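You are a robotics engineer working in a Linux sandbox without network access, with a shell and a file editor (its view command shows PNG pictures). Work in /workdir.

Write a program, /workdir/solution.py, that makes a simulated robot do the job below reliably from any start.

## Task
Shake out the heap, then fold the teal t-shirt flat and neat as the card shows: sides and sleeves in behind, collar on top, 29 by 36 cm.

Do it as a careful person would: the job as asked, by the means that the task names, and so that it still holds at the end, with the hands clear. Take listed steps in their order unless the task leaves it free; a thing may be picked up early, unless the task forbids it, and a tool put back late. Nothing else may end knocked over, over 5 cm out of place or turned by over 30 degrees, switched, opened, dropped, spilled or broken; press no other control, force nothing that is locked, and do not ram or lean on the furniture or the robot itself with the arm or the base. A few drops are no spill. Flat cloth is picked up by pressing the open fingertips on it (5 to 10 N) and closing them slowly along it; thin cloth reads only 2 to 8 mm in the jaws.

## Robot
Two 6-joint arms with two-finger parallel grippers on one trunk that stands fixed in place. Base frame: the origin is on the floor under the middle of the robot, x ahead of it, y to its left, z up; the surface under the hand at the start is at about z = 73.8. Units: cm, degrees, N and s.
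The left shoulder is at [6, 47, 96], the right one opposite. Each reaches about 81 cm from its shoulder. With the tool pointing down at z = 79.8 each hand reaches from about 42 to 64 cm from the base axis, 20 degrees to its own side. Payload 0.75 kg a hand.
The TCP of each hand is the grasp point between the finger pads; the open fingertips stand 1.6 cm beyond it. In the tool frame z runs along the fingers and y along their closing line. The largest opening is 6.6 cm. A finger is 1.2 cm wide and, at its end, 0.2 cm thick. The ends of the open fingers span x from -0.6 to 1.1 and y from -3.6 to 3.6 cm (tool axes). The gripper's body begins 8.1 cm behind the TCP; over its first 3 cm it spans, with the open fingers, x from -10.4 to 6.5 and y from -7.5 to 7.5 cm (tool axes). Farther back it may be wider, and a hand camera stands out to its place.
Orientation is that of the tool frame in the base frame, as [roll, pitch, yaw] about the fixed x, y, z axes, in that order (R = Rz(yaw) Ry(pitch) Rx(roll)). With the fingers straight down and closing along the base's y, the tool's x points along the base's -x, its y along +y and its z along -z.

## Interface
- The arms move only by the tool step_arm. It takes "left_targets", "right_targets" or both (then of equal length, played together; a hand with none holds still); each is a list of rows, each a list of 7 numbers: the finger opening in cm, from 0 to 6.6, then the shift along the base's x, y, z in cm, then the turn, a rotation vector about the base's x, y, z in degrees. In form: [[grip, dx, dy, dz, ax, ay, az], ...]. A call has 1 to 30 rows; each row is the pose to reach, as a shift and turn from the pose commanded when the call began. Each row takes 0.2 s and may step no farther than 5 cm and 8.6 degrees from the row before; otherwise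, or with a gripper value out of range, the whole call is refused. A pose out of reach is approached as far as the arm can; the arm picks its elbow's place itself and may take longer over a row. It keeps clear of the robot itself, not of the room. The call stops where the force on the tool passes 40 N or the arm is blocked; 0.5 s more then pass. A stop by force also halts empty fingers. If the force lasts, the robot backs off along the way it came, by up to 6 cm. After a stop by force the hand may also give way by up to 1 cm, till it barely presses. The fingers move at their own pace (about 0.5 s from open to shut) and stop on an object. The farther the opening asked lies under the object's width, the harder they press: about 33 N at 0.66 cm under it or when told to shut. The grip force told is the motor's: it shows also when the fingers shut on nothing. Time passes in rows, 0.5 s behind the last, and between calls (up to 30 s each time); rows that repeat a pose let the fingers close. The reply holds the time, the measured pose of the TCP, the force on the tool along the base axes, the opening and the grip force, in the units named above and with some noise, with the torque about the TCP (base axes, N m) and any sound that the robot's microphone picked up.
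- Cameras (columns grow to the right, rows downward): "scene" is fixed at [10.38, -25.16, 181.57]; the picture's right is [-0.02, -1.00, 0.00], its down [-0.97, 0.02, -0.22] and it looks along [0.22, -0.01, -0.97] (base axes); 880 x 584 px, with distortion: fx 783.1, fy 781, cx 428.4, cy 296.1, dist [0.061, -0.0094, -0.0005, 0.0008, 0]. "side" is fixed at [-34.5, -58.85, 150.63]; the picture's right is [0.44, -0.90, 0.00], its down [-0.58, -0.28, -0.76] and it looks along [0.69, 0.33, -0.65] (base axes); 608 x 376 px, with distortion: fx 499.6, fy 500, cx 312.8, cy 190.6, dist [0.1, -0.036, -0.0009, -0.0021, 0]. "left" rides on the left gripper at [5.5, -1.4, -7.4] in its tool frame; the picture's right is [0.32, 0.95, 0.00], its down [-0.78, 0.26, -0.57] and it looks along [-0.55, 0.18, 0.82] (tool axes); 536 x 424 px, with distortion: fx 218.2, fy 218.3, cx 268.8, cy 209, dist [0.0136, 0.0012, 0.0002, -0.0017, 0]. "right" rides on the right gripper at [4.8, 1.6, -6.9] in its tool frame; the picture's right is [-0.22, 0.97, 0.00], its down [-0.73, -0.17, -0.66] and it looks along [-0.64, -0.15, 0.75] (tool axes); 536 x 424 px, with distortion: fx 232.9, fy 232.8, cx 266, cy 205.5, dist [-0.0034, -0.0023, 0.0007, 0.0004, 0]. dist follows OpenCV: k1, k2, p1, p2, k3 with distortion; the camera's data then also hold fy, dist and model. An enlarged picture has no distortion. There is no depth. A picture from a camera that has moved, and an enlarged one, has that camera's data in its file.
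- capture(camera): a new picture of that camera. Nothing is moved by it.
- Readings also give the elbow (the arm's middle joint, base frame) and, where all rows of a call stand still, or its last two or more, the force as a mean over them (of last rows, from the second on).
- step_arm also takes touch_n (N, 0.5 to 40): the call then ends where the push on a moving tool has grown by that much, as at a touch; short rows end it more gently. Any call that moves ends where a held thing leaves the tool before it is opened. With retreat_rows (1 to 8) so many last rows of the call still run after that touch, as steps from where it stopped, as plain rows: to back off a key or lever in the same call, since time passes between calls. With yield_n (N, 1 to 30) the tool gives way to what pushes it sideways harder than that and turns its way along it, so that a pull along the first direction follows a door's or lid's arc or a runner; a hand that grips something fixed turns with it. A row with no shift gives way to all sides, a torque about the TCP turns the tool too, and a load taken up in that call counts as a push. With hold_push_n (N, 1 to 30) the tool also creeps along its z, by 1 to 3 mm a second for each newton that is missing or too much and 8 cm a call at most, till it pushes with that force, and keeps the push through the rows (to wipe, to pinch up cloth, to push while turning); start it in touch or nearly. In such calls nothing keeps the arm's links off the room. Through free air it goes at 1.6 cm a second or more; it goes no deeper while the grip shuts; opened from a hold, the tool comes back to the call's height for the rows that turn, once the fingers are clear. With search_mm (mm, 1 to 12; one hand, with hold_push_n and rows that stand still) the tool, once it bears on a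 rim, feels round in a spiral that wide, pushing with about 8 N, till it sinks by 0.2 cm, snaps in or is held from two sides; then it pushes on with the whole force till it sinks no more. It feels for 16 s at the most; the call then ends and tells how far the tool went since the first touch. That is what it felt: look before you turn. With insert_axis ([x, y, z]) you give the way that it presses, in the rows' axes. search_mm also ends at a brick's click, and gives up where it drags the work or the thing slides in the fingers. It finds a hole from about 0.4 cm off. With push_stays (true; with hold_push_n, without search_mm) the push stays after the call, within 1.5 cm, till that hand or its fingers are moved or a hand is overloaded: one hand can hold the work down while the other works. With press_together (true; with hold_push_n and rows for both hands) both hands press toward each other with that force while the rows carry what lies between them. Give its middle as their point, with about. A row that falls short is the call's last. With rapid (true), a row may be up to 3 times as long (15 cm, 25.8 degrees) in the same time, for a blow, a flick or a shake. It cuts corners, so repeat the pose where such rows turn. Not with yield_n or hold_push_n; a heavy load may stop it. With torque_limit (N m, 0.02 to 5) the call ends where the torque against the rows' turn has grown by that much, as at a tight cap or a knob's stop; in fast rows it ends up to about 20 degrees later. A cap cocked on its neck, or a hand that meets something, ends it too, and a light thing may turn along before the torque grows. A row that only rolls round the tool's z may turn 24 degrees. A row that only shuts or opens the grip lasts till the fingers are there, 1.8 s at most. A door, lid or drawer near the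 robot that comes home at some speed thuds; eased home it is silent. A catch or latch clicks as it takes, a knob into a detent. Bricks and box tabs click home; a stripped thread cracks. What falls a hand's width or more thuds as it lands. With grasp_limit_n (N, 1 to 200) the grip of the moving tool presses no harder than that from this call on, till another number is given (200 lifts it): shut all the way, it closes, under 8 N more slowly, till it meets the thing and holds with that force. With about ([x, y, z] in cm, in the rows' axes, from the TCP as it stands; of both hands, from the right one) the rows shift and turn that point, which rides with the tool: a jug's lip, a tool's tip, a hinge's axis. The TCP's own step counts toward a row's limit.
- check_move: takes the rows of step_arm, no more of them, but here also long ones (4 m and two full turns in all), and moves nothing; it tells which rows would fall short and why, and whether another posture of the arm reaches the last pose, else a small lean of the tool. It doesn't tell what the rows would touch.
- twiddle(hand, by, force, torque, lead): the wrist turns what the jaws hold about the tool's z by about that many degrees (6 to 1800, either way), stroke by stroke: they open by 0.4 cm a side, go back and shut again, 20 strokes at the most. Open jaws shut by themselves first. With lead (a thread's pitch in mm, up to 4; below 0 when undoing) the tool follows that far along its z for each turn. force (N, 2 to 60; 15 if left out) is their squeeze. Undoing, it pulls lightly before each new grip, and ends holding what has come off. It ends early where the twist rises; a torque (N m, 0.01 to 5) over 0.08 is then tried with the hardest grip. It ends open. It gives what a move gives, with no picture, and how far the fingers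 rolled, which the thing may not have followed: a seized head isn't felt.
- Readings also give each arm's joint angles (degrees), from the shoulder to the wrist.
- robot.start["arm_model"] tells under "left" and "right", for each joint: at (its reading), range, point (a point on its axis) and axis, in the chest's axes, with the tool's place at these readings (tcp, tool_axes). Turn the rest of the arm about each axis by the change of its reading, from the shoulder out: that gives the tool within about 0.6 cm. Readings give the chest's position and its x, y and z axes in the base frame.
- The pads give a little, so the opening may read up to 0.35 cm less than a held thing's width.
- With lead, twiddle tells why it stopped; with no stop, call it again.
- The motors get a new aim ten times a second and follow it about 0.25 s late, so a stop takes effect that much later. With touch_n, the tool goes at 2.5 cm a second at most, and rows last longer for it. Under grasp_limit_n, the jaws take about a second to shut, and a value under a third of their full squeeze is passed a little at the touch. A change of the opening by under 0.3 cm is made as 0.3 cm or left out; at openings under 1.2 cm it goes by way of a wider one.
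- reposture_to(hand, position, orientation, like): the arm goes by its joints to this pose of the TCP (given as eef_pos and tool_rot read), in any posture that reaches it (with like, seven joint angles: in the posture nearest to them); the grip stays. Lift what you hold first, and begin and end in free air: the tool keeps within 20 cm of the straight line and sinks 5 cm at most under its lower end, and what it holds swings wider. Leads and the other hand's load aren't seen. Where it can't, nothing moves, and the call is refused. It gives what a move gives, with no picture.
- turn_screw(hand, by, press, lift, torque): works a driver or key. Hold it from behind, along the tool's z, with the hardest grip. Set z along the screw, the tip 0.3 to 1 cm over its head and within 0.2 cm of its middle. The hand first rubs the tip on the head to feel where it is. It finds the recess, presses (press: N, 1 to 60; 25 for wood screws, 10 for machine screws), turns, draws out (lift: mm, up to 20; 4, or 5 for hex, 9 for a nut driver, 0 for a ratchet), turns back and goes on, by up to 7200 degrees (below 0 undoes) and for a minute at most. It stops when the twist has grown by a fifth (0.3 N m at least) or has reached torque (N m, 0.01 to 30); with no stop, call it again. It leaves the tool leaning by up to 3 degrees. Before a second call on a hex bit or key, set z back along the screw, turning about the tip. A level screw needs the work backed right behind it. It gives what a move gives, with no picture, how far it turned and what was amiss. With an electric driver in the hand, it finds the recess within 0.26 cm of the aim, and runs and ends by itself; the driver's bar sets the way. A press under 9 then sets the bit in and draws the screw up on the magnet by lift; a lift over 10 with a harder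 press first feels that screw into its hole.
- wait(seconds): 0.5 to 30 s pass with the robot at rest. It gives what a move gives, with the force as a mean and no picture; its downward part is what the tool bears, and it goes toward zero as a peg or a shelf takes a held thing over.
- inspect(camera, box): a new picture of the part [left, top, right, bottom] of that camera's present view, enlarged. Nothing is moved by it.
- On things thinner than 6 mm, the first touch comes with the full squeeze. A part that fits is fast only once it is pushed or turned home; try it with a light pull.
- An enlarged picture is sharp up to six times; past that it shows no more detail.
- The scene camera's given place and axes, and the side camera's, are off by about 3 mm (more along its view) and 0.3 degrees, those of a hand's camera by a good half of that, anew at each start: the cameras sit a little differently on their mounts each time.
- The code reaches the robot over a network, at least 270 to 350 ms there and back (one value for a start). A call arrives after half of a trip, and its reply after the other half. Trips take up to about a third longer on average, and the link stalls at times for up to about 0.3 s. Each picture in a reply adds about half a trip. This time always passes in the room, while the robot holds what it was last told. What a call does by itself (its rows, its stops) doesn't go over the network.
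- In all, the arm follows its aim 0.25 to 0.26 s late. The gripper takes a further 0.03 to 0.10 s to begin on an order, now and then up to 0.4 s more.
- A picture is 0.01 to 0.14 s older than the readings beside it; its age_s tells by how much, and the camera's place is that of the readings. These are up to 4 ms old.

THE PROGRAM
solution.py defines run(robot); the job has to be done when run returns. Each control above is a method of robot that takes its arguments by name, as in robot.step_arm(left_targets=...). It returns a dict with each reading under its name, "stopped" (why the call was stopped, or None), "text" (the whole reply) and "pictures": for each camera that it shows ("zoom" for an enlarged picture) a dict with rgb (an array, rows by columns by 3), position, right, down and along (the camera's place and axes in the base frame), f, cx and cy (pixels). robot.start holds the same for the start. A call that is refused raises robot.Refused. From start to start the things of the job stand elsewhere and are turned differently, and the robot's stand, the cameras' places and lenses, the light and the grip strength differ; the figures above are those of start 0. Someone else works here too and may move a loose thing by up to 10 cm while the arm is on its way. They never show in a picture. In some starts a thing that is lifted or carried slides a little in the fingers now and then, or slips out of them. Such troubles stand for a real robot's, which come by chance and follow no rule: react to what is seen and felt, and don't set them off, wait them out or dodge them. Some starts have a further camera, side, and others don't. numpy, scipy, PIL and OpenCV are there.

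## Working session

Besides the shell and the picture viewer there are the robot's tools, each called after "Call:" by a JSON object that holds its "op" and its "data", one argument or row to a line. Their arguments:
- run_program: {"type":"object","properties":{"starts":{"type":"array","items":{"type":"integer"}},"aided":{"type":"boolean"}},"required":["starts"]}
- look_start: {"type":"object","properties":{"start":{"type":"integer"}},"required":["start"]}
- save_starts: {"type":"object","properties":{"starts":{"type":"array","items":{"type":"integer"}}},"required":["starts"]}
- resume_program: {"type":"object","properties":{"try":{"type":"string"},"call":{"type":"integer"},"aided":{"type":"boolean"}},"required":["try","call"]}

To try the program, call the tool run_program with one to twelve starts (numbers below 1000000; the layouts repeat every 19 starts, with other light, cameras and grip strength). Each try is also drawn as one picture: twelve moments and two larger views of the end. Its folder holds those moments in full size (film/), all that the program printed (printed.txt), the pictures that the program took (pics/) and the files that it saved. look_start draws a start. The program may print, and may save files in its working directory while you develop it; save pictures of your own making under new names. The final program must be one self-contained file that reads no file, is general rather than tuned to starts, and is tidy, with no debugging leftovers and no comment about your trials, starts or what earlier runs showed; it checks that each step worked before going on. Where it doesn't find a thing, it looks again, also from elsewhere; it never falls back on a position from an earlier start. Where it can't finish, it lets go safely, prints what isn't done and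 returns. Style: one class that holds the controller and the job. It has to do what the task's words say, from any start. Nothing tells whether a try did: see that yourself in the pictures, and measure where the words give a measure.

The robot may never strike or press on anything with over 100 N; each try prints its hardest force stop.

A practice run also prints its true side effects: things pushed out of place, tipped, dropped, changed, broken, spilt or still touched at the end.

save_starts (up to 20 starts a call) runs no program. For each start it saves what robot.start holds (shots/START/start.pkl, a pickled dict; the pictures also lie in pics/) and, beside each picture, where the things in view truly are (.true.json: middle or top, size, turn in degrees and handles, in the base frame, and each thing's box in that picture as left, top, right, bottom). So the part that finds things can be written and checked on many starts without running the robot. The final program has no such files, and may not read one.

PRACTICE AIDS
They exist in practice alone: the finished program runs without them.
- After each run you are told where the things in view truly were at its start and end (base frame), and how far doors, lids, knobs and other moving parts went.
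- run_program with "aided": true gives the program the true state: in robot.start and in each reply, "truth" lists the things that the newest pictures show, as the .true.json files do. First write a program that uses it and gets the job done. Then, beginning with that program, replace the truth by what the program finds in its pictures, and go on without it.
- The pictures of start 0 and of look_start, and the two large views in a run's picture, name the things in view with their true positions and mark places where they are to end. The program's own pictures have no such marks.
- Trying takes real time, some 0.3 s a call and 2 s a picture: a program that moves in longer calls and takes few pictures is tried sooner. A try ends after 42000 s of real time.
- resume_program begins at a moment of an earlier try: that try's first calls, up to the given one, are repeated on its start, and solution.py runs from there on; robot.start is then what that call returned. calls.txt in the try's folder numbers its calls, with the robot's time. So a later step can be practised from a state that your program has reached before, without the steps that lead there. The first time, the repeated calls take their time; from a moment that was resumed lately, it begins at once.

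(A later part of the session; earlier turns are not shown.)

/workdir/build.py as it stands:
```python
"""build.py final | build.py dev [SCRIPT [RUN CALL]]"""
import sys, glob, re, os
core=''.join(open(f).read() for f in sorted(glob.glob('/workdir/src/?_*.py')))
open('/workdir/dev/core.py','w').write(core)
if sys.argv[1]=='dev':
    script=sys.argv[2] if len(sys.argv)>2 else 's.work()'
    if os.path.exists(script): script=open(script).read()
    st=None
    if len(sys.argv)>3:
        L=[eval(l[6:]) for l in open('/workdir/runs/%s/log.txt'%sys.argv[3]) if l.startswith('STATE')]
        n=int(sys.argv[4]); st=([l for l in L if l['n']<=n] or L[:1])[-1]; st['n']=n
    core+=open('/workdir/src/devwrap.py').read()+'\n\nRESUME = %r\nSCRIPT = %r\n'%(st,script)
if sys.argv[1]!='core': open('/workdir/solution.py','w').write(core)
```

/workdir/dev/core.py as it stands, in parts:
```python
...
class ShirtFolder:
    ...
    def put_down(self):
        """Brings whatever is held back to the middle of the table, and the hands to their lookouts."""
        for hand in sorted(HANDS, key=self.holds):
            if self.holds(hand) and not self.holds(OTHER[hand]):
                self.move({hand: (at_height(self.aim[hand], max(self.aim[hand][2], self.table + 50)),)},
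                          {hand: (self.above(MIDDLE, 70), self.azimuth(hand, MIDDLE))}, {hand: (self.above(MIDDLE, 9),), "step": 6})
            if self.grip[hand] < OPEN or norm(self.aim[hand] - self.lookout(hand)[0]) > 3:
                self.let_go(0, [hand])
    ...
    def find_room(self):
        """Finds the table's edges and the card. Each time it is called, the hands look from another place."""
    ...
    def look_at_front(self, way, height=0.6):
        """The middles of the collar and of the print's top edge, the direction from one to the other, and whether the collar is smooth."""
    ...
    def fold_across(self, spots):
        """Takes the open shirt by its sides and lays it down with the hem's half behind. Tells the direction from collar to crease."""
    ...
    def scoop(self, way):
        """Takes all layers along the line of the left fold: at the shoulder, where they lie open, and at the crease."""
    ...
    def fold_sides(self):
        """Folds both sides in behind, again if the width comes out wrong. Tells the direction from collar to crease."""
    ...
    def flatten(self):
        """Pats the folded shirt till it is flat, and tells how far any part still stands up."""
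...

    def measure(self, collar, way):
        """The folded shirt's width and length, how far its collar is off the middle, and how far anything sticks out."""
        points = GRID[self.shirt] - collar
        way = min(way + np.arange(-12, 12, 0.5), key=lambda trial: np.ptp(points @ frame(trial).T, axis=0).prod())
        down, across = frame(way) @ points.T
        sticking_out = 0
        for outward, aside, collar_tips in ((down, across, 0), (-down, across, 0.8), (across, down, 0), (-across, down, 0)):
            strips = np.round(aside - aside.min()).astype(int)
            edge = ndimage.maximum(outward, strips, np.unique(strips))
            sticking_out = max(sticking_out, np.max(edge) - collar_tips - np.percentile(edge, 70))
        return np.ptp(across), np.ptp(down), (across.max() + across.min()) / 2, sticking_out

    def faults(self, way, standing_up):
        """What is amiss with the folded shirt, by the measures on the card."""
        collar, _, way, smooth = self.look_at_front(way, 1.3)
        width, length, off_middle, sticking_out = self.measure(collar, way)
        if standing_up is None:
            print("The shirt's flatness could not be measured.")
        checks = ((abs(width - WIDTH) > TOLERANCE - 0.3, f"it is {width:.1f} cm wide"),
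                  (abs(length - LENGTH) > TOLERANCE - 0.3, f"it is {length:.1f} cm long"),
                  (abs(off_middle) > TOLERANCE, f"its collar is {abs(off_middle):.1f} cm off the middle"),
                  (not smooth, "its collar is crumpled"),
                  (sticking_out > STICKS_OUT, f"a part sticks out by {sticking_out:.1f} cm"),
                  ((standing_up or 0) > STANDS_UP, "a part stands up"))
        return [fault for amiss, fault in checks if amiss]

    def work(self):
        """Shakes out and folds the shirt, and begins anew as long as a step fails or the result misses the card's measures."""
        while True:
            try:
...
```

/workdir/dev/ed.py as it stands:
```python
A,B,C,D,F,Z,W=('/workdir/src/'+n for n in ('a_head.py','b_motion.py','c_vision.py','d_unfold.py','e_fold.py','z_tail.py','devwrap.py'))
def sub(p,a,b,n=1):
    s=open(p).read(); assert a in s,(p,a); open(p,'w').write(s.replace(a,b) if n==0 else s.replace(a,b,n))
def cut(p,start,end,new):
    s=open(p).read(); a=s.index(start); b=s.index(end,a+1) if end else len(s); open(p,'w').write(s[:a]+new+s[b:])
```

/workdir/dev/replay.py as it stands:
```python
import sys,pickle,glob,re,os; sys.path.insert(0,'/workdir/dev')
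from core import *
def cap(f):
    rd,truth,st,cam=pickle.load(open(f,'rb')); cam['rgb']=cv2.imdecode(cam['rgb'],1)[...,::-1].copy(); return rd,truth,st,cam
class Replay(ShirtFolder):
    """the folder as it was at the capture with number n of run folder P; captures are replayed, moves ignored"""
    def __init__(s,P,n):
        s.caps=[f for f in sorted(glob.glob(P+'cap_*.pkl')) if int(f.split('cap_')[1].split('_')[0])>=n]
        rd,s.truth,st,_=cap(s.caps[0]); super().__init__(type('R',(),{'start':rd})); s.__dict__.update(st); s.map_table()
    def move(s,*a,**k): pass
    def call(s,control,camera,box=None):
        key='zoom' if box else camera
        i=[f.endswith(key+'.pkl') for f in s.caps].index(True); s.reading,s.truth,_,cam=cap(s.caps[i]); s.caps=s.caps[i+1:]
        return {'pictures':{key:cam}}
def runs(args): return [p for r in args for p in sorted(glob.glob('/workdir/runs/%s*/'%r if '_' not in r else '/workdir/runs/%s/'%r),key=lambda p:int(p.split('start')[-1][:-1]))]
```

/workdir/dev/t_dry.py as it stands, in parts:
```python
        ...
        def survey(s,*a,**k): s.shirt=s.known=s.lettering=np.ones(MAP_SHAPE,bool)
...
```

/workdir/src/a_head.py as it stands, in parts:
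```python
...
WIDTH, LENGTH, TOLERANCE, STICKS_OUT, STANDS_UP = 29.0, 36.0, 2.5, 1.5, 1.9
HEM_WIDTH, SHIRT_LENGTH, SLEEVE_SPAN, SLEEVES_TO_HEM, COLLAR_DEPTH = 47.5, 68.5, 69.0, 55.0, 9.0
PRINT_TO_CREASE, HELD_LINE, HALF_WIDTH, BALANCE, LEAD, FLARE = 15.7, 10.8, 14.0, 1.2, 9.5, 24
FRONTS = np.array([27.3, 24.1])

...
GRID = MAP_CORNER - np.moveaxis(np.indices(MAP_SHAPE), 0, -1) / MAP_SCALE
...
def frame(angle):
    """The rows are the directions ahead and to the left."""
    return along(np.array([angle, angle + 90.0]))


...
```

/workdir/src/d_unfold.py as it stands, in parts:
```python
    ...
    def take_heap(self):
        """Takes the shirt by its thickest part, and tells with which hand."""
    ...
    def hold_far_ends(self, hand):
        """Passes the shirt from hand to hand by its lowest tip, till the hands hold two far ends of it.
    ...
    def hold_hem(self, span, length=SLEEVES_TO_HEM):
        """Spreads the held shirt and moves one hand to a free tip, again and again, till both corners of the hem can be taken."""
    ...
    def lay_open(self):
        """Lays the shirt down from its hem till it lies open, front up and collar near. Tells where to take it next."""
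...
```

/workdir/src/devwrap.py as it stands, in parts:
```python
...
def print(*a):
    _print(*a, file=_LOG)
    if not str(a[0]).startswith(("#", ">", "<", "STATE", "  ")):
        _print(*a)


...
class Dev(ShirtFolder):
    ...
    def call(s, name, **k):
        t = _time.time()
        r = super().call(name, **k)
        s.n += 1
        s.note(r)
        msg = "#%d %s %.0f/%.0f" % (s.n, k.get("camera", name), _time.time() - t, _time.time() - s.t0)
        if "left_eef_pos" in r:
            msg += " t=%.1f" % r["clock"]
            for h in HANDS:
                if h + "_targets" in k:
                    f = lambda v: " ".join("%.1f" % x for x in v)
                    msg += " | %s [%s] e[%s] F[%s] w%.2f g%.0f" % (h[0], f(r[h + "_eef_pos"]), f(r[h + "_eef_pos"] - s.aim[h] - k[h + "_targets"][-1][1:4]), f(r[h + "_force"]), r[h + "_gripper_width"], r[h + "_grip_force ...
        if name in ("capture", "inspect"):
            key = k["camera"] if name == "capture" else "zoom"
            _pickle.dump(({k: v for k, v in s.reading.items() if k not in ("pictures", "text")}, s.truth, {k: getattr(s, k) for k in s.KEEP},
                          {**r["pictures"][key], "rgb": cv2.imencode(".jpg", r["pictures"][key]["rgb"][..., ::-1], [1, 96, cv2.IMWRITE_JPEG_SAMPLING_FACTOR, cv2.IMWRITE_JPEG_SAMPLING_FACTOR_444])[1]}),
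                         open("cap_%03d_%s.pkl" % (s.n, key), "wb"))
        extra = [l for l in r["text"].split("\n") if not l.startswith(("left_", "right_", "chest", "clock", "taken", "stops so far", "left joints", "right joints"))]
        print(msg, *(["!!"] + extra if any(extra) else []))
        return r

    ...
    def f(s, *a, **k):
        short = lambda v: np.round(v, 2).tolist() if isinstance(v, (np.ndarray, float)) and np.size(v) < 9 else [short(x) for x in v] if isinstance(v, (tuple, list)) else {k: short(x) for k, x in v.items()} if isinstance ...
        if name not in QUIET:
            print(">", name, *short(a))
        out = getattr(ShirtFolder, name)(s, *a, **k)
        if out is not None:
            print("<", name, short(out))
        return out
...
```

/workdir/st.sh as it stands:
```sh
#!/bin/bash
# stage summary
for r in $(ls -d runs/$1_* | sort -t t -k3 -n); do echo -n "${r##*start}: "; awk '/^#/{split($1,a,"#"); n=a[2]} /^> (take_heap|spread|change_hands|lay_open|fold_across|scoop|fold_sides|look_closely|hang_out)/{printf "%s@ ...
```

View /workdir/view/a.png

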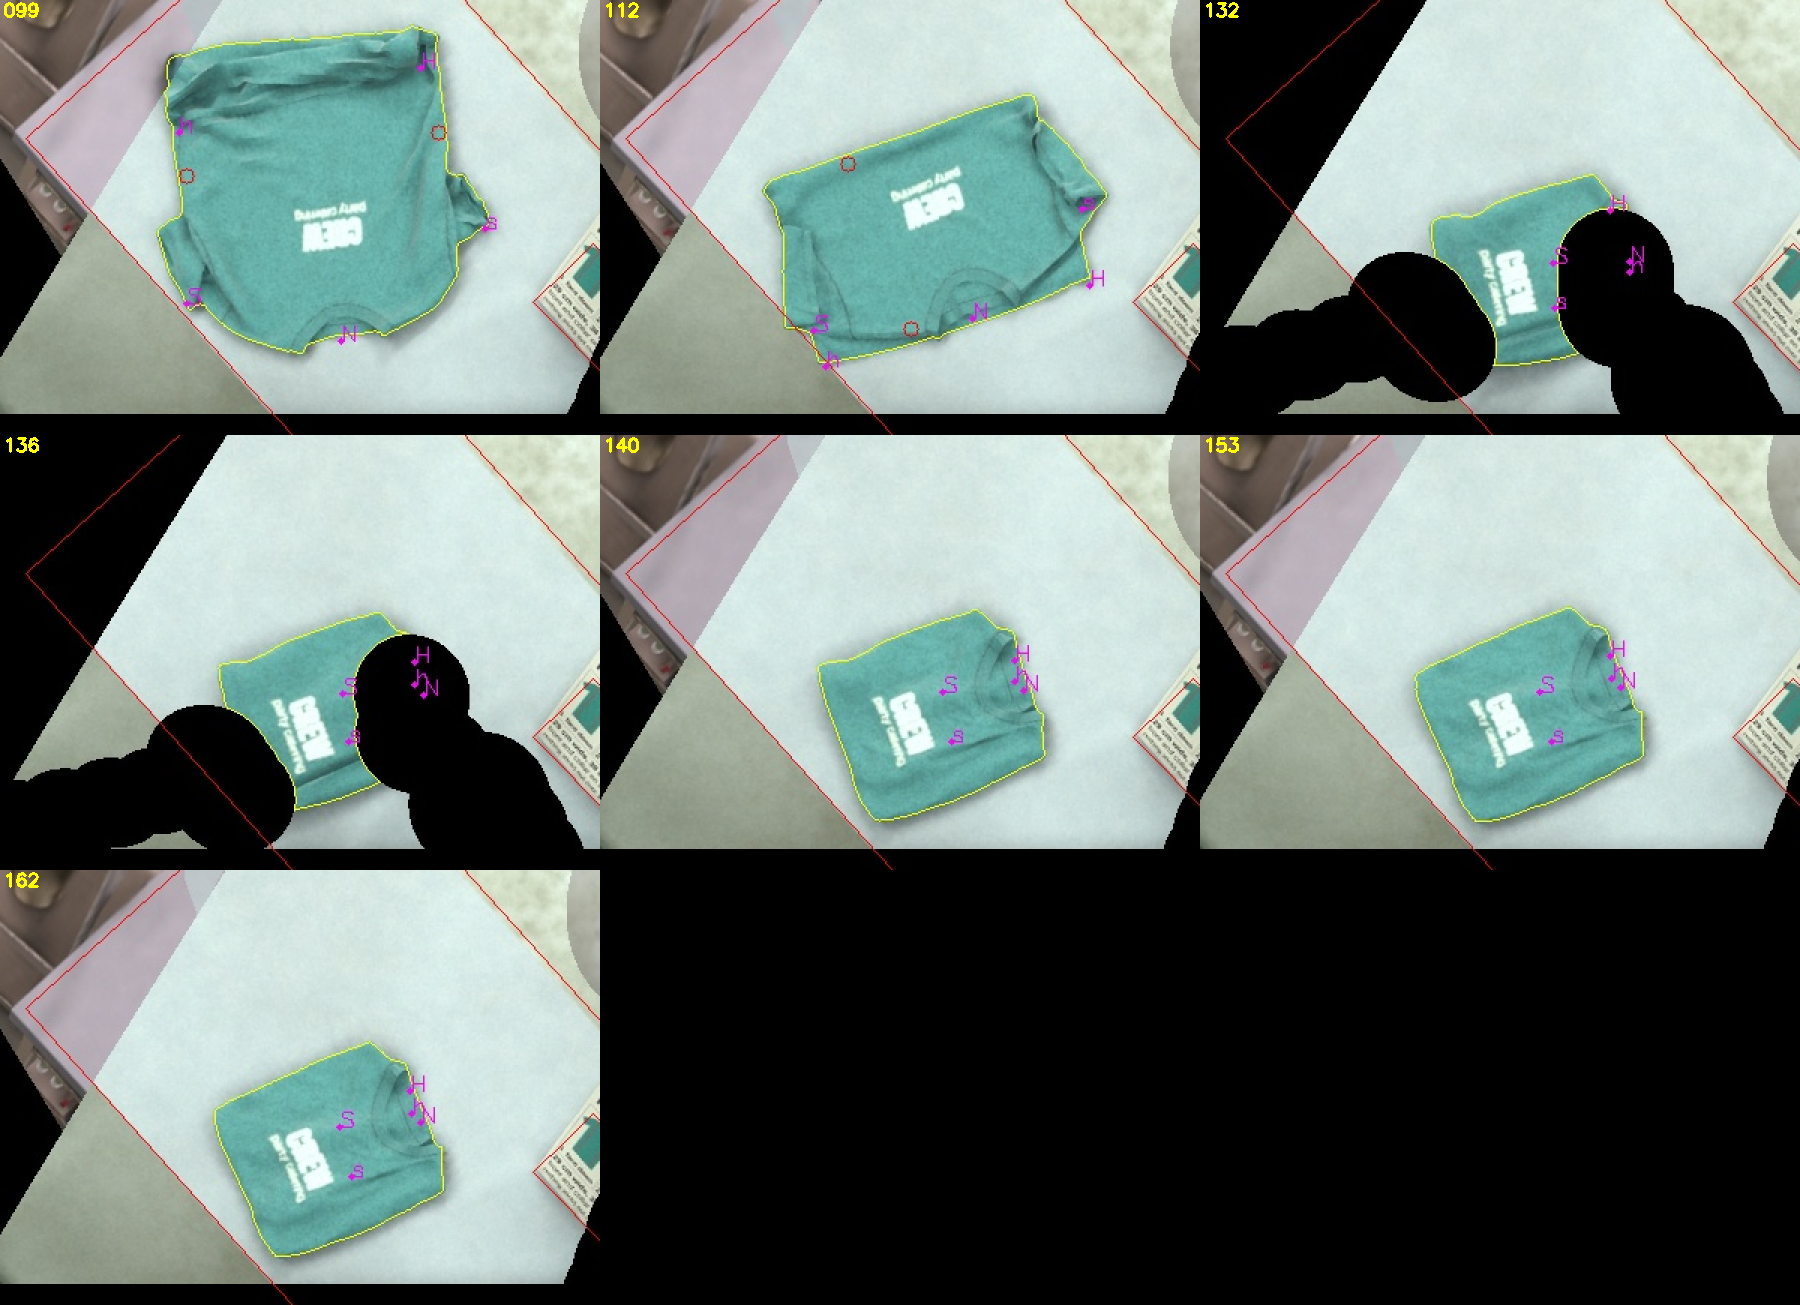

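```bash
cd /workdir; cat > /tmp/e.py <<'E'
import sys; sys.path.insert(0,'/workdir/dev')
from ed import *
sub(A,"15.7, 10.8,","16.2, 10.8,")
sub(A,"[27.3, 24.1]","[27.6, 24.1]")
cut(F,"    def measure(",None,'''    def measure(self, collar, way):
        """How far the folded shirt's four sides lie from the collar, each in the main and at its farthest."""
        points = GRID[self.shirt] - collar
        way = min(way + np.arange(-12, 12, 0.5), key=lambda trial: np.ptp(points @ frame(trial).T, axis=0).prod())
        sides = []
        for turn in (0, 180, 90, -90):
            outward, aside = frame(way + turn) @ points.T
            strips = np.round(aside - aside.min()).astype(int)
            sides.append(np.percentile(ndimage.maximum(outward, strips, np.unique(strips)), [75, 100]))
        return sides

    def faults(self, way, standing_up):
        """What is amiss with the folded shirt, by the measures on the card."""
        collar, _, way, smooth = self.look_at_front(way, 1.3)
        crease, top, left, right = self.measure(collar, way)
        width = max(left + right, key=lambda size: abs(size - WIDTH))
        length = max(crease + top, key=lambda size: abs(size - LENGTH))
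        off_middle, sticking_out = abs(left - right)[0] / 2, np.diff([crease, top, left, right]).max()
        if standing_up is None:
            print("The shirt's flatness could not be measured.")
        checks = ((abs(width - WIDTH) > TOLERANCE - 0.1, f"it is {width:.1f} cm wide"),
                  (abs(length - LENGTH) > TOLERANCE - 0.1, f"it is {length:.1f} cm long"),
                  (off_middle > TOLERANCE - 0.1, f"its collar is {off_middle:.1f} cm off the middle"),
                  (not smooth, "its collar is crumpled"),
                  (sticking_out > STICKS_OUT, f"a part sticks out by {sticking_out:.1f} cm"),
                  ((standing_up or 0) > STANDS_UP, "a part stands up"))
        return [fault for amiss, fault in checks if amiss]

''')
E
python3 /tmp/e.py; python3 build.py core; cat > dev/t_meas.py <<'E'
from replay import *
for P in runs(sys.argv[1:]):
    stage=None
    for l in open(P+'log.txt'):
        m=re.match(r'#(\d+) scene',l)
        if m: n=int(m[1])
        if l.startswith('> ') and l.split()[1] in('scoop','measure','faults','fold_across','lay_open','fold_sides','take_heap'): stage=l.split()[1]
        if l.startswith('< find_print') and stage in('measure','faults'):
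            s=Replay(P,n); c,_,w,sm=s.look_at_front(eval(l[13:])[1],1.3); a,b,l_,r=s.measure(c,w)
            print(P.split('/')[-2],'W',(l_+r).round(1),'L',(a+b).round(1),'off %.1f'%((l_-r)[0]/2),'out',np.diff([a,b,l_,r]).ravel().round(1),sm)
E
cd dev; python3 t_meas.py 056 057 058 060
```

```text
056_start41 W [28.4 29.2] L [34.9 36. ] off -1.1 out [0.3 0.8 0.6 0.2] True
056_start42 W [29.6 29.9] L [34.7 36.2] off -1.6 out [0.2 1.4 0.2 0.1] True
056_start43 W [32.1 32.5] L [33.4 34.9] off -1.7 out [0.2 1.3 0.3 0.2] True
056_start45 W [31.9 32.3] L [33.2 34.4] off 2.5 out [0.2 1.  0.2 0.2] True
056_start46 W [29.  29.5] L [34.5 35.8] off -3.0 out [0.6 0.6 0.  0.5] True
056_start49 W [26.7 27.3] L [34.5 35. ] off -2.6 out [0.2 0.3 0.3 0.4] False
056_start50 W [30.8 31.7] L [34.7 36.5] off 0.5 out [0.2 1.7 0.7 0.2] True
056_start51 W [31.  32.1] L [34.4 35. ] off 2.7 out [0.3 0.4 0.5 0.6] True
057_start52 W [29.2 29.5] L [35.4 37.3] off -0.6 out [0.5 1.4 0.2 0.1] True
057_start53 W [27.3 28. ] L [34.4 36. ] off -2.9 out [0.5 1.1 0.1 0.5] False
057_start55 W [28.6 29. ] L [33.5 34. ] off -0.3 out [0.3 0.3 0.2 0.2] True
057_start56 W [27.7 28.1] L [34.2 34.9] off -0.8 out [0.2 0.5 0.2 0.2] True
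057_start57 W [26.6 26.9] L [35.8 36.9] off -2.5 out [0.8 0.3 0.3 0.1] True
057_start58 W [29.6 30.1] L [35.3 37.3] off 0.6 out [0.5 1.4 0.2 0.3] True
057_start60 W [27.8 28.2] L [33.5 34.7] off -0.5 out [0.1 1.1 0.2 0.2] True
057_start61 W [27.2 27.6] L [35.3 36.8] off -2.4 out [0.2 1.3 0.2 0.2] False
057_start62 W [27.5 28. ] L [34.9 37.2] off -2.2 out [0.7 1.5 0.4 0.1] False
057_start63 W [27.4 29.1] L [34.6 35.4] off -5.8 out [0.3 0.5 1.1 0.6] False
058_start49 W [28.6 28.9] L [33.6 34.8] off -0.7 out [0.4 0.8 0.2 0.2] False
060_start49 W [28.8 29.3] L [33.2 33.7] off -0.2 out [0.1 0.4 0.3 0.2] True
```

```bash
cd /workdir; cat > /tmp/e.py <<'E'
import sys; sys.path.insert(0,'/workdir/dev')
from ed import *
sub(F,'''        width = max(left''','''        top[0] = min(top[0] + COLLAR_TIPS, top[1])
        width = max(left''')
sub(A,"SLEEVES_TO_HEM, COLLAR_DEPTH = 47.5, 68.5, 69.0, 55.0, 9.0","SLEEVES_TO_HEM, COLLAR_DEPTH, COLLAR_TIPS = 47.5, 68.5, 69.0, 55.0, 9.0, 0.8")
sub(W,'''        t = _time.time()
        r = super().call''','''        t = _time.time()
        assert t - s.t0 < 8300, "out of real time"
        r = super().call''')
E
python3 /tmp/e.py; cat > dev/s_full.py <<'E'
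s.find_room()
while True:
    try:
        s.put_down(); s.hold_hem(s.hold_far_ends(s.take_heap())); s.scoop(s.fold_across(s.lay_open())); f = s.faults(s.fold_sides(), s.flatten())
        print("END", f, round(s.truth["top_z"] - s.table, 1), round(s.reading["clock"]))
        break
    except Setback as e:
        import traceback
        print("SET", round(s.reading["clock"]), str(e)[:70], [f.name for f in traceback.extract_tb(e.__traceback__) if f.name not in ("f", "move", "play", "check_hold")][1:])
        s.survey(["scene"])
        if s.reading["clock"] > 260:
            s.put_down()
            break
E
python3 build.py dev dev/s_full.py; python3 dev/t_dry.py | cut -c1-60; rm -rf src_061; cp -r src src_061; df -h /workdir | tail -1
```

```text
63 [[34.0, -9.0, 82.0], [34.0, 9.0, 82.0], [34.0, -9.0, 82.0
1 [[34.0, -9.0, 82.0], [34.0, 9.0, 82.0], [34.0, -9.0, 82.0]
13 [[34.0, -9.0, 82.0], [36.0, 7.0, 80.0], [34.0, -9.0, 82.0
15 [[34.0, -9.0, 82.0], [36.0, 6.0, 79.0], [34.0, -9.0, 82.0
5 [[34.0, -9.0, 82.0], [34.0, 8.0, 82.0], [34.0, -9.0, 82.0]
9 [[34.0, -9.0, 82.0], [34.0, 9.0, 82.0], [34.0, -9.0, 82.0]
35 [[34.0, -9.0, 82.0], [37.0, 7.0, 79.0], [34.0, -9.0, 82.0
0 [[34.0, -9.0, 82.0], [38.0, 5.0, 77.0], [34.0, -9.0, 82.0]
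/dev/vda        252G  5.0G   77G   7% /
```

Call:
{"op": "run_program", "data": {
  "starts": [64,65,66,67,68,69,70,71,72,73,74,75],
  "aided": true
}}

```text
start 64: the program ran to its end; ended at 416 s after 221 calls; force stops 0; side effects: none; picture: runs/061_start64/film.png
truly, at the start (base frame, cm): teal t-shirt middle [35.7, -4.6, 79.0], its own corners (two of the hem, then the upper outer ends) [[32.8, 4.1, 73.8], [33.2, 1.0, 73.8], [26.1, -1.7, 76.2], [27.4, -1.9, 73.7]], the middle of its top edge [37.0, -7.4, 82.3], 10% lying open; folding card middle [41.0, -55.3, 83.4], turned -135.0 degrees
truly, at the end (base frame, cm): teal t-shirt middle [35.7, -7.8, 74.7], its own corners (two of the hem, then the upper outer ends) [[37.9, -21.4, 73.8], [28.3, -28.9, 73.8], [38.6, -10.1, 74.6], [31.6, -9.7, 73.9]], the middle of its top edge [37.7, -23.6, 74.3], 30% lying open; folding card middle [41.0, -55.3, 83.4], turned -135.0 degrees
END [] 3.5 414

start 65: the program ran to its end; ended at 304 s after 143 calls; force stops 0; side effects: none; picture: runs/061_start65/film.png
truly, at the start (base frame, cm): teal t-shirt middle [36.6, -7.2, 78.2], its own corners (two of the hem, then the upper outer ends) [[29.8, -0.7, 74.2], [38.7, -6.8, 74.0], [21.9, -9.4, 75.0], [36.5, 1.9, 73.9]], the middle of its top edge [41.4, -17.6, 74.3], 12% lying open; folding card middle [32.0, -56.7, 83.6], turned -117.0 degrees
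truly, at the end (base frame, cm): teal t-shirt middle [42.7, -8.6, 75.1], its own corners (two of the hem, then the upper outer ends) [[54.4, -21.9, 74.0], [48.1, -24.2, 74.0], [48.2, -7.4, 75.0], [40.3, -14.8, 73.9]], the middle of its top edge [49.0, -23.4, 75.0], 26% lying open; folding card middle [32.0, -56.7, 83.6], turned -117.0 degrees
END [] 3.6 302

start 66: the program ran to its end; ended at 306 s after 141 calls; force stops 0; side effects: none; picture: runs/061_start66/film.png
truly, at the start (base frame, cm): teal t-shirt middle [34.4, -8.9, 78.5], its own corners (two of the hem, then the upper outer ends) [[41.6, -14.9, 74.5], [32.3, -9.5, 74.3], [48.9, -5.5, 75.3], [35.1, -18.0, 74.2]], the middle of its top edge [28.8, 1.1, 74.6], 12% lying open; folding card middle [32.5, -56.7, 83.9], turned -112.0 degrees
truly, at the end (base frame, cm): teal t-shirt middle [42.4, -4.2, 78.0], its own corners (two of the hem, then the upper outer ends) [[50.9, -3.1, 74.3], [50.0, 1.3, 79.3], [41.9, -10.6, 79.1], [39.9, -1.1, 79.3]], the middle of its top edge [36.1, -14.0, 76.3], 13% lying open; folding card middle [32.5, -56.7, 83.9], turned -112.0 degrees
SET 294 stopped in row 4 (left hand): the arm was blocked; the commanded pose  ['lay_open']

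start 67: the program ran to its end; ended at 709 s after 304 calls; force stops 0; side effects: none; picture: runs/061_start67/film.png
truly, at the start (base frame, cm): teal t-shirt middle [35.3, -8.6, 78.9], its own corners (two of the hem, then the upper outer ends) [[42.1, -15.1, 74.9], [33.2, -9.0, 74.6], [50.0, -6.3, 75.6], [35.4, -17.7, 74.6]], the middle of its top edge [30.4, 1.7, 74.9], 12% lying open; folding card middle [34.7, -60.6, 84.3], turned -156.0 degrees
truly, at the end (base frame, cm): teal t-shirt middle [44.9, -6.5, 78.8], its own corners (two of the hem, then the upper outer ends) [[45.7, 6.4, 75.4], [45.8, -7.5, 74.6], [49.9, -10.9, 79.0], [49.6, -6.0, 81.2]], the middle of its top edge [48.4, -13.6, 84.6], 13% lying open; folding card middle [34.7, -60.6, 84.3], turned -156.0 degrees
SET 696 the shirt did not come to lie open ['lay_open']

start 68: the program ran to its end; ended at 510 s after 238 calls; force stops 0; side effects: none; picture: runs/061_start68/film.png
truly, at the start (base frame, cm): teal t-shirt middle [36.4, -8.0, 78.6], its own corners (two of the hem, then the upper outer ends) [[39.0, -16.8, 73.4], [38.7, -13.7, 73.4], [45.9, -11.4, 75.8], [44.7, -11.1, 73.3]], the middle of its top edge [35.2, -5.2, 82.0], 10% lying open; folding card middle [31.0, -59.3, 83.0], turned -139.0 degrees
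truly, at the end (base frame, cm): teal t-shirt middle [42.1, -8.3, 74.4], its own corners (two of the hem, then the upper outer ends) [[50.0, -24.8, 73.4], [46.7, -22.9, 73.4], [48.2, -8.0, 74.2], [38.5, -13.7, 73.3]], the middle of its top edge [46.2, -24.5, 74.6], 27% lying open; folding card middle [31.0, -59.3, 83.0], turned -139.0 degrees
SET 248 the left hand has no cloth in it ['lay_open', 'hang_out']
END [] 3.6 507

start 69: the program ran to its end; ended at 456 s after 206 calls; force stops 0; side effects: none; picture: runs/061_start69/film.png
truly, at the start (base frame, cm): teal t-shirt middle [37.6, -0.5, 77.6], its own corners (two of the hem, then the upper outer ends) [[29.9, 4.9, 73.6], [39.6, 0.2, 73.4], [23.4, -5.0, 74.4], [36.1, 8.5, 73.4]], the middle of its top edge [44.0, -10.0, 73.7], 12% lying open
truly, at the end (base frame, cm): teal t-shirt middle [40.4, -1.6, 74.7], its own corners (two of the hem, then the upper outer ends) [[28.0, 3.1, 73.4], [40.6, 2.1, 74.4], [42.5, -10.2, 74.9], [37.0, -14.4, 73.4]], the middle of its top edge [43.2, -25.4, 73.4], 31% lying open; folding card middle [43.3, -54.5, 83.1], turned -144.0 degrees
END ['it is 42.6 cm long', 'a part stands up'] 5.2 454

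start 70: the program ran to its end; ended at 552 s after 233 calls; force stops 0; side effects: none; picture: runs/061_start70/film.png
truly, at the start (base frame, cm): teal t-shirt middle [34.3, -8.2, 79.8], its own corners (two of the hem, then the upper outer ends) [[31.8, 0.6, 74.6], [32.1, -2.5, 74.6], [24.8, -4.8, 77.0], [26.1, -5.1, 74.6]], the middle of its top edge [35.5, -11.1, 83.2], 10% lying open; folding card middle [34.6, -60.5, 84.3], turned -148.0 degrees
truly, at the end (base frame, cm): teal t-shirt middle [44.0, -6.2, 77.9], its own corners (two of the hem, then the upper outer ends) [[36.7, -10.5, 76.4], [44.8, -17.2, 80.7], [50.4, -9.6, 74.6], [32.2, 0.9, 74.8]], the middle of its top edge [39.3, -0.3, 74.6], 17% lying open; folding card middle [34.6, -60.5, 84.3], turned -148.0 degrees
SET 539 the shirt did not come to lie open ['lay_open']

start 71: the program ran to its end; ended at 463 s after 216 calls; force stops 0; side effects: none; picture: runs/061_start71/film.png
truly, at the start (base frame, cm): teal t-shirt middle [38.4, -1.0, 78.0], its own corners (two of the hem, then the upper outer ends) [[30.8, 4.6, 74.0], [40.4, -0.3, 73.8], [24.0, -5.0, 74.8], [37.2, 8.0, 73.7]], the middle of its top edge [44.4, -10.7, 74.1], 12% lying open
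truly, at the end (base frame, cm): teal t-shirt middle [40.6, -7.2, 74.8], its own corners (two of the hem, then the upper outer ends) [[49.7, -22.5, 73.8], [38.9, -25.2, 73.9], [45.3, -9.0, 74.7], [37.3, -12.8, 73.8]], the middle of its top edge [45.3, -22.7, 74.4], 28% lying open; folding card middle [43.4, -62.0, 83.4], turned -129.0 degrees
END ['its collar is crumpled'] 3.8 461

start 72: the program ran to its end; ended at 402 s after 184 calls; force stops 0; side effects: none; picture: runs/061_start72/film.png
truly, at the start (base frame, cm): teal t-shirt middle [36.5, -8.1, 79.3], its own corners (two of the hem, then the upper outer ends) [[30.1, -1.2, 75.3], [38.7, -7.8, 75.1], [21.7, -9.6, 76.1], [36.9, 1.0, 75.1]], the middle of its top edge [40.8, -18.6, 75.4], 12% lying open
truly, at the end (base frame, cm): teal t-shirt middle [41.1, -8.9, 76.2], its own corners (two of the hem, then the upper outer ends) [[40.0, -17.7, 75.8], [40.6, -23.4, 75.1], [44.6, -12.2, 75.8], [38.7, -18.7, 75.5]], the middle of its top edge [44.3, -28.2, 75.1], 31% lying open
END ['it is 39.6 cm long', 'its collar is crumpled'] 3.7 400

start 73: the program ran to its end; ended at 401 s after 181 calls; force stops 0; side effects: none; picture: runs/061_start73/film.png
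truly, at the start (base frame, cm): teal t-shirt middle [38.8, -6.5, 77.6], its own corners (two of the hem, then the upper outer ends) [[31.6, -0.4, 73.6], [40.9, -5.9, 73.4], [24.2, -9.6, 74.4], [38.2, 2.6, 73.3]], the middle of its top edge [44.2, -16.5, 73.7], 12% lying open; folding card middle [43.4, -54.9, 83.0], turned -156.0 degrees
truly, at the end (base frame, cm): teal t-shirt middle [59.7, -0.6, 74.9], its own corners (two of the hem, then the upper outer ends) [[39.4, -12.1, 73.4], [38.0, -17.0, 75.1], [58.2, 2.9, 73.3], [65.1, 5.8, 73.7]], the middle of its top edge [81.1, 16.0, 73.6], 27% lying open; folding card middle [43.4, -54.9, 83.0], turned -156.0 degrees
SET 399 the shirt's corners lie out of reach ['lay_open', 'hold_hem', 'take_beside', 'take']

start 74: the program ran to its end; ended at 457 s after 212 calls; force stops 0; side effects: none; picture: runs/061_start74/film.png
truly, at the start (base frame, cm): teal t-shirt middle [35.0, -5.4, 79.2], its own corners (two of the hem, then the upper outer ends) [[42.6, -10.9, 75.2], [32.9, -6.2, 75.0], [49.2, -1.1, 76.0], [36.3, -14.5, 75.0]], the middle of its top edge [28.7, 4.1, 75.3], 12% lying open
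truly, at the end (base frame, cm): teal t-shirt middle [40.2, -5.5, 75.9], its own corners (two of the hem, then the upper outer ends) [[50.2, -23.5, 75.0], [39.3, -18.6, 75.0], [43.3, -7.8, 75.6], [35.8, -11.2, 75.0]], the middle of its top edge [41.9, -22.1, 75.6], 29% lying open; folding card middle [37.4, -53.2, 84.7], turned -144.0 degrees
END [] 3.3 455

start 75: the program ran to its end; ended at 368 s after 167 calls; force stops 0; side effects: none; picture: runs/061_start75/film.png
truly, at the start (base frame, cm): teal t-shirt middle [38.6, -6.7, 77.8], its own corners (two of the hem, then the upper outer ends) [[32.0, 0.0, 73.8], [40.8, -6.3, 73.6], [23.9, -8.6, 74.6], [38.8, 2.4, 73.6]], the middle of its top edge [43.2, -17.1, 73.9], 12% lying open
truly, at the end (base frame, cm): teal t-shirt middle [41.3, -10.8, 74.7], its own corners (two of the hem, then the upper outer ends) [[51.9, -27.1, 73.6], [44.5, -26.1, 73.6], [45.2, -12.5, 75.1], [37.5, -15.1, 73.7]], the middle of its top edge [46.0, -26.5, 74.5], 28% lying open; folding card middle [40.8, -60.4, 83.3], turned -145.0 degrees
END [] 4.1 366
```

```bash
cd /workdir; ls; wc -l src/*; ./st.sh 061
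```

```text
build.py
dev
geo.py
lg.sh
mont.py
pics
runs
sheet.py
shots
show.sh
solution.py
src
src_028
src_033
src_038
src_044
src_056
src_057
src_061
st.sh
start0
topv.py
view
  188 src/a_head.py
  290 src/b_motion.py
  281 src/c_vision.py
  207 src/d_unfold.py
  148 src/devwrap.py
  163 src/e_fold.py
   27 src/z_tail.py
 1304 total
64: take_h@5 [77.5] spread@28 hang_o@28 [74.66] [False] spread@49 hang_o@49 [70.51] [False] spread@68 hang_o@68 [76.5] [True] lay_op@91 hang_o@91 [51.09] fold_a@104 scoop@114 fold_s@130 END 
65: take_h@5 [40.5] look_c@23 [79.0] spread@45 hang_o@45 [75.15] [True] lay_op@63 hang_o@63 [51.09] fold_a@76 scoop@86 fold_s@102 END 
66: take_h@5 [45.5] [65.5] [72.0] spread@53 hang_o@53 [75.1] [False] spread@69 hang_o@69 [64.98] [False] spread@84 hang_o@84 [83.0] [False] spread@102 hang_o@102 [76.5] [False] lay_op@133 hang_o@133 [40.0] SET 
67: take_h@5 [43.0] [67.5] [72.0] spread@48 hang_o@48 [75.1] [False] spread@64 hang_o@64 [76.5] [False] lay_op@97 hang_o@97 [40.0] spread@114 hang_o@114 [26.56] [False] look_c@135 spread@143 hang_o@143 [55.2] [False] spread@156 hang_o@156 [59.89] [False] spread@172 hang_o@172 [59.89] [False] spread@188 hang_o@188 [76.5] [False] hang_o@217 [40.0] change@223 hang_o@238 [43.4] change@245 hang_o@258 [43.4] change@265 hang_o@280 [43.4] change@287 SET 
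68: take_h@5 [64.0] [65.5] [73.5] spread@51 hang_o@51 [76.71] [False] spread@70 hang_o@70 [70.51] [True] lay_op@87 hang_o@87 [47.09] change@95 hang_o@108 SET take_h@114 [72.0] spread@138 hang_o@138 [69.22] [False] spread@155 hang_o@155 [55.2] [True] lay_op@169 hang_o@169 [51.09] fold_a@182 scoop@194 fold_s@210 END 
69: take_h@5 [33.0] [79.5] spread@41 hang_o@41 [81.54] [False] spread@57 hang_o@57 [76.5] [True] lay_op@77 hang_o@77 [47.09] change@85 hang_o@100 [51.09] fold_a@113 scoop@123 fold_s@139 END 
70: take_h@5 [54.5] [70.0] [68.5] [69.0] spread@66 hang_o@66 [71.89] [False] look_c@82 spread@90 hang_o@90 [70.51] [False] lay_op@118 hang_o@118 [43.4] change@125 hang_o@140 [51.09] change@149 hang_o@162 [51.09] change@171 hang_o@184 [47.09] change@192 hang_o@205 [51.09] change@214 SET 
71: take_h@5 [37.5] [76.0] spread@43 hang_o@43 [79.4] [False] spread@59 hang_o@59 [76.5] [True] lay_op@81 hang_o@81 [47.09] spread@102 hang_o@102 [76.94] [True] change@121 hang_o@136 [51.09] fold_a@149 scoop@159 fold_s@175 END 
72: take_h@5 [36.0] [75.0] spread@45 hang_o@45 [72.19] [False] spread@63 hang_o@63 [76.5] [True] lay_op@83 hang_o@83 [51.09] change@92 hang_o@107 [55.43] fold_a@121 scoop@133 fold_s@149 END 
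73: take_h@5 [34.0] [70.5] [67.5] [57.5] spread@64 hang_o@64 [59.55] [False] spread@80 hang_o@80 [76.5] [False] lay_op@111 hang_o@111 [55.43] spread@132 hang_o@132 [69.08] [False] look_c@149 spread@158 hang_o@158 [76.5] [False] SET 
74: take_h@5 [40.5] [61.0] [74.0] spread@54 hang_o@54 [77.25] [False] spread@73 hang_o@73 [64.98] [False] spread@90 hang_o@90 [83.0] [False] spread@110 hang_o@110 [76.5] [True] lay_op@128 hang_o@128 [47.09] fold_a@140 scoop@150 fold_s@164 END 
75: take_h@5 [39.5] [77.5] spread@44 hang_o@44 [81.01] [False] spread@60 hang_o@60 [76.5] [True] lay_op@78 hang_o@78 [47.09] change@86 hang_o@101 [47.09] fold_a@113 scoop@125 fold_s@139 END 
```

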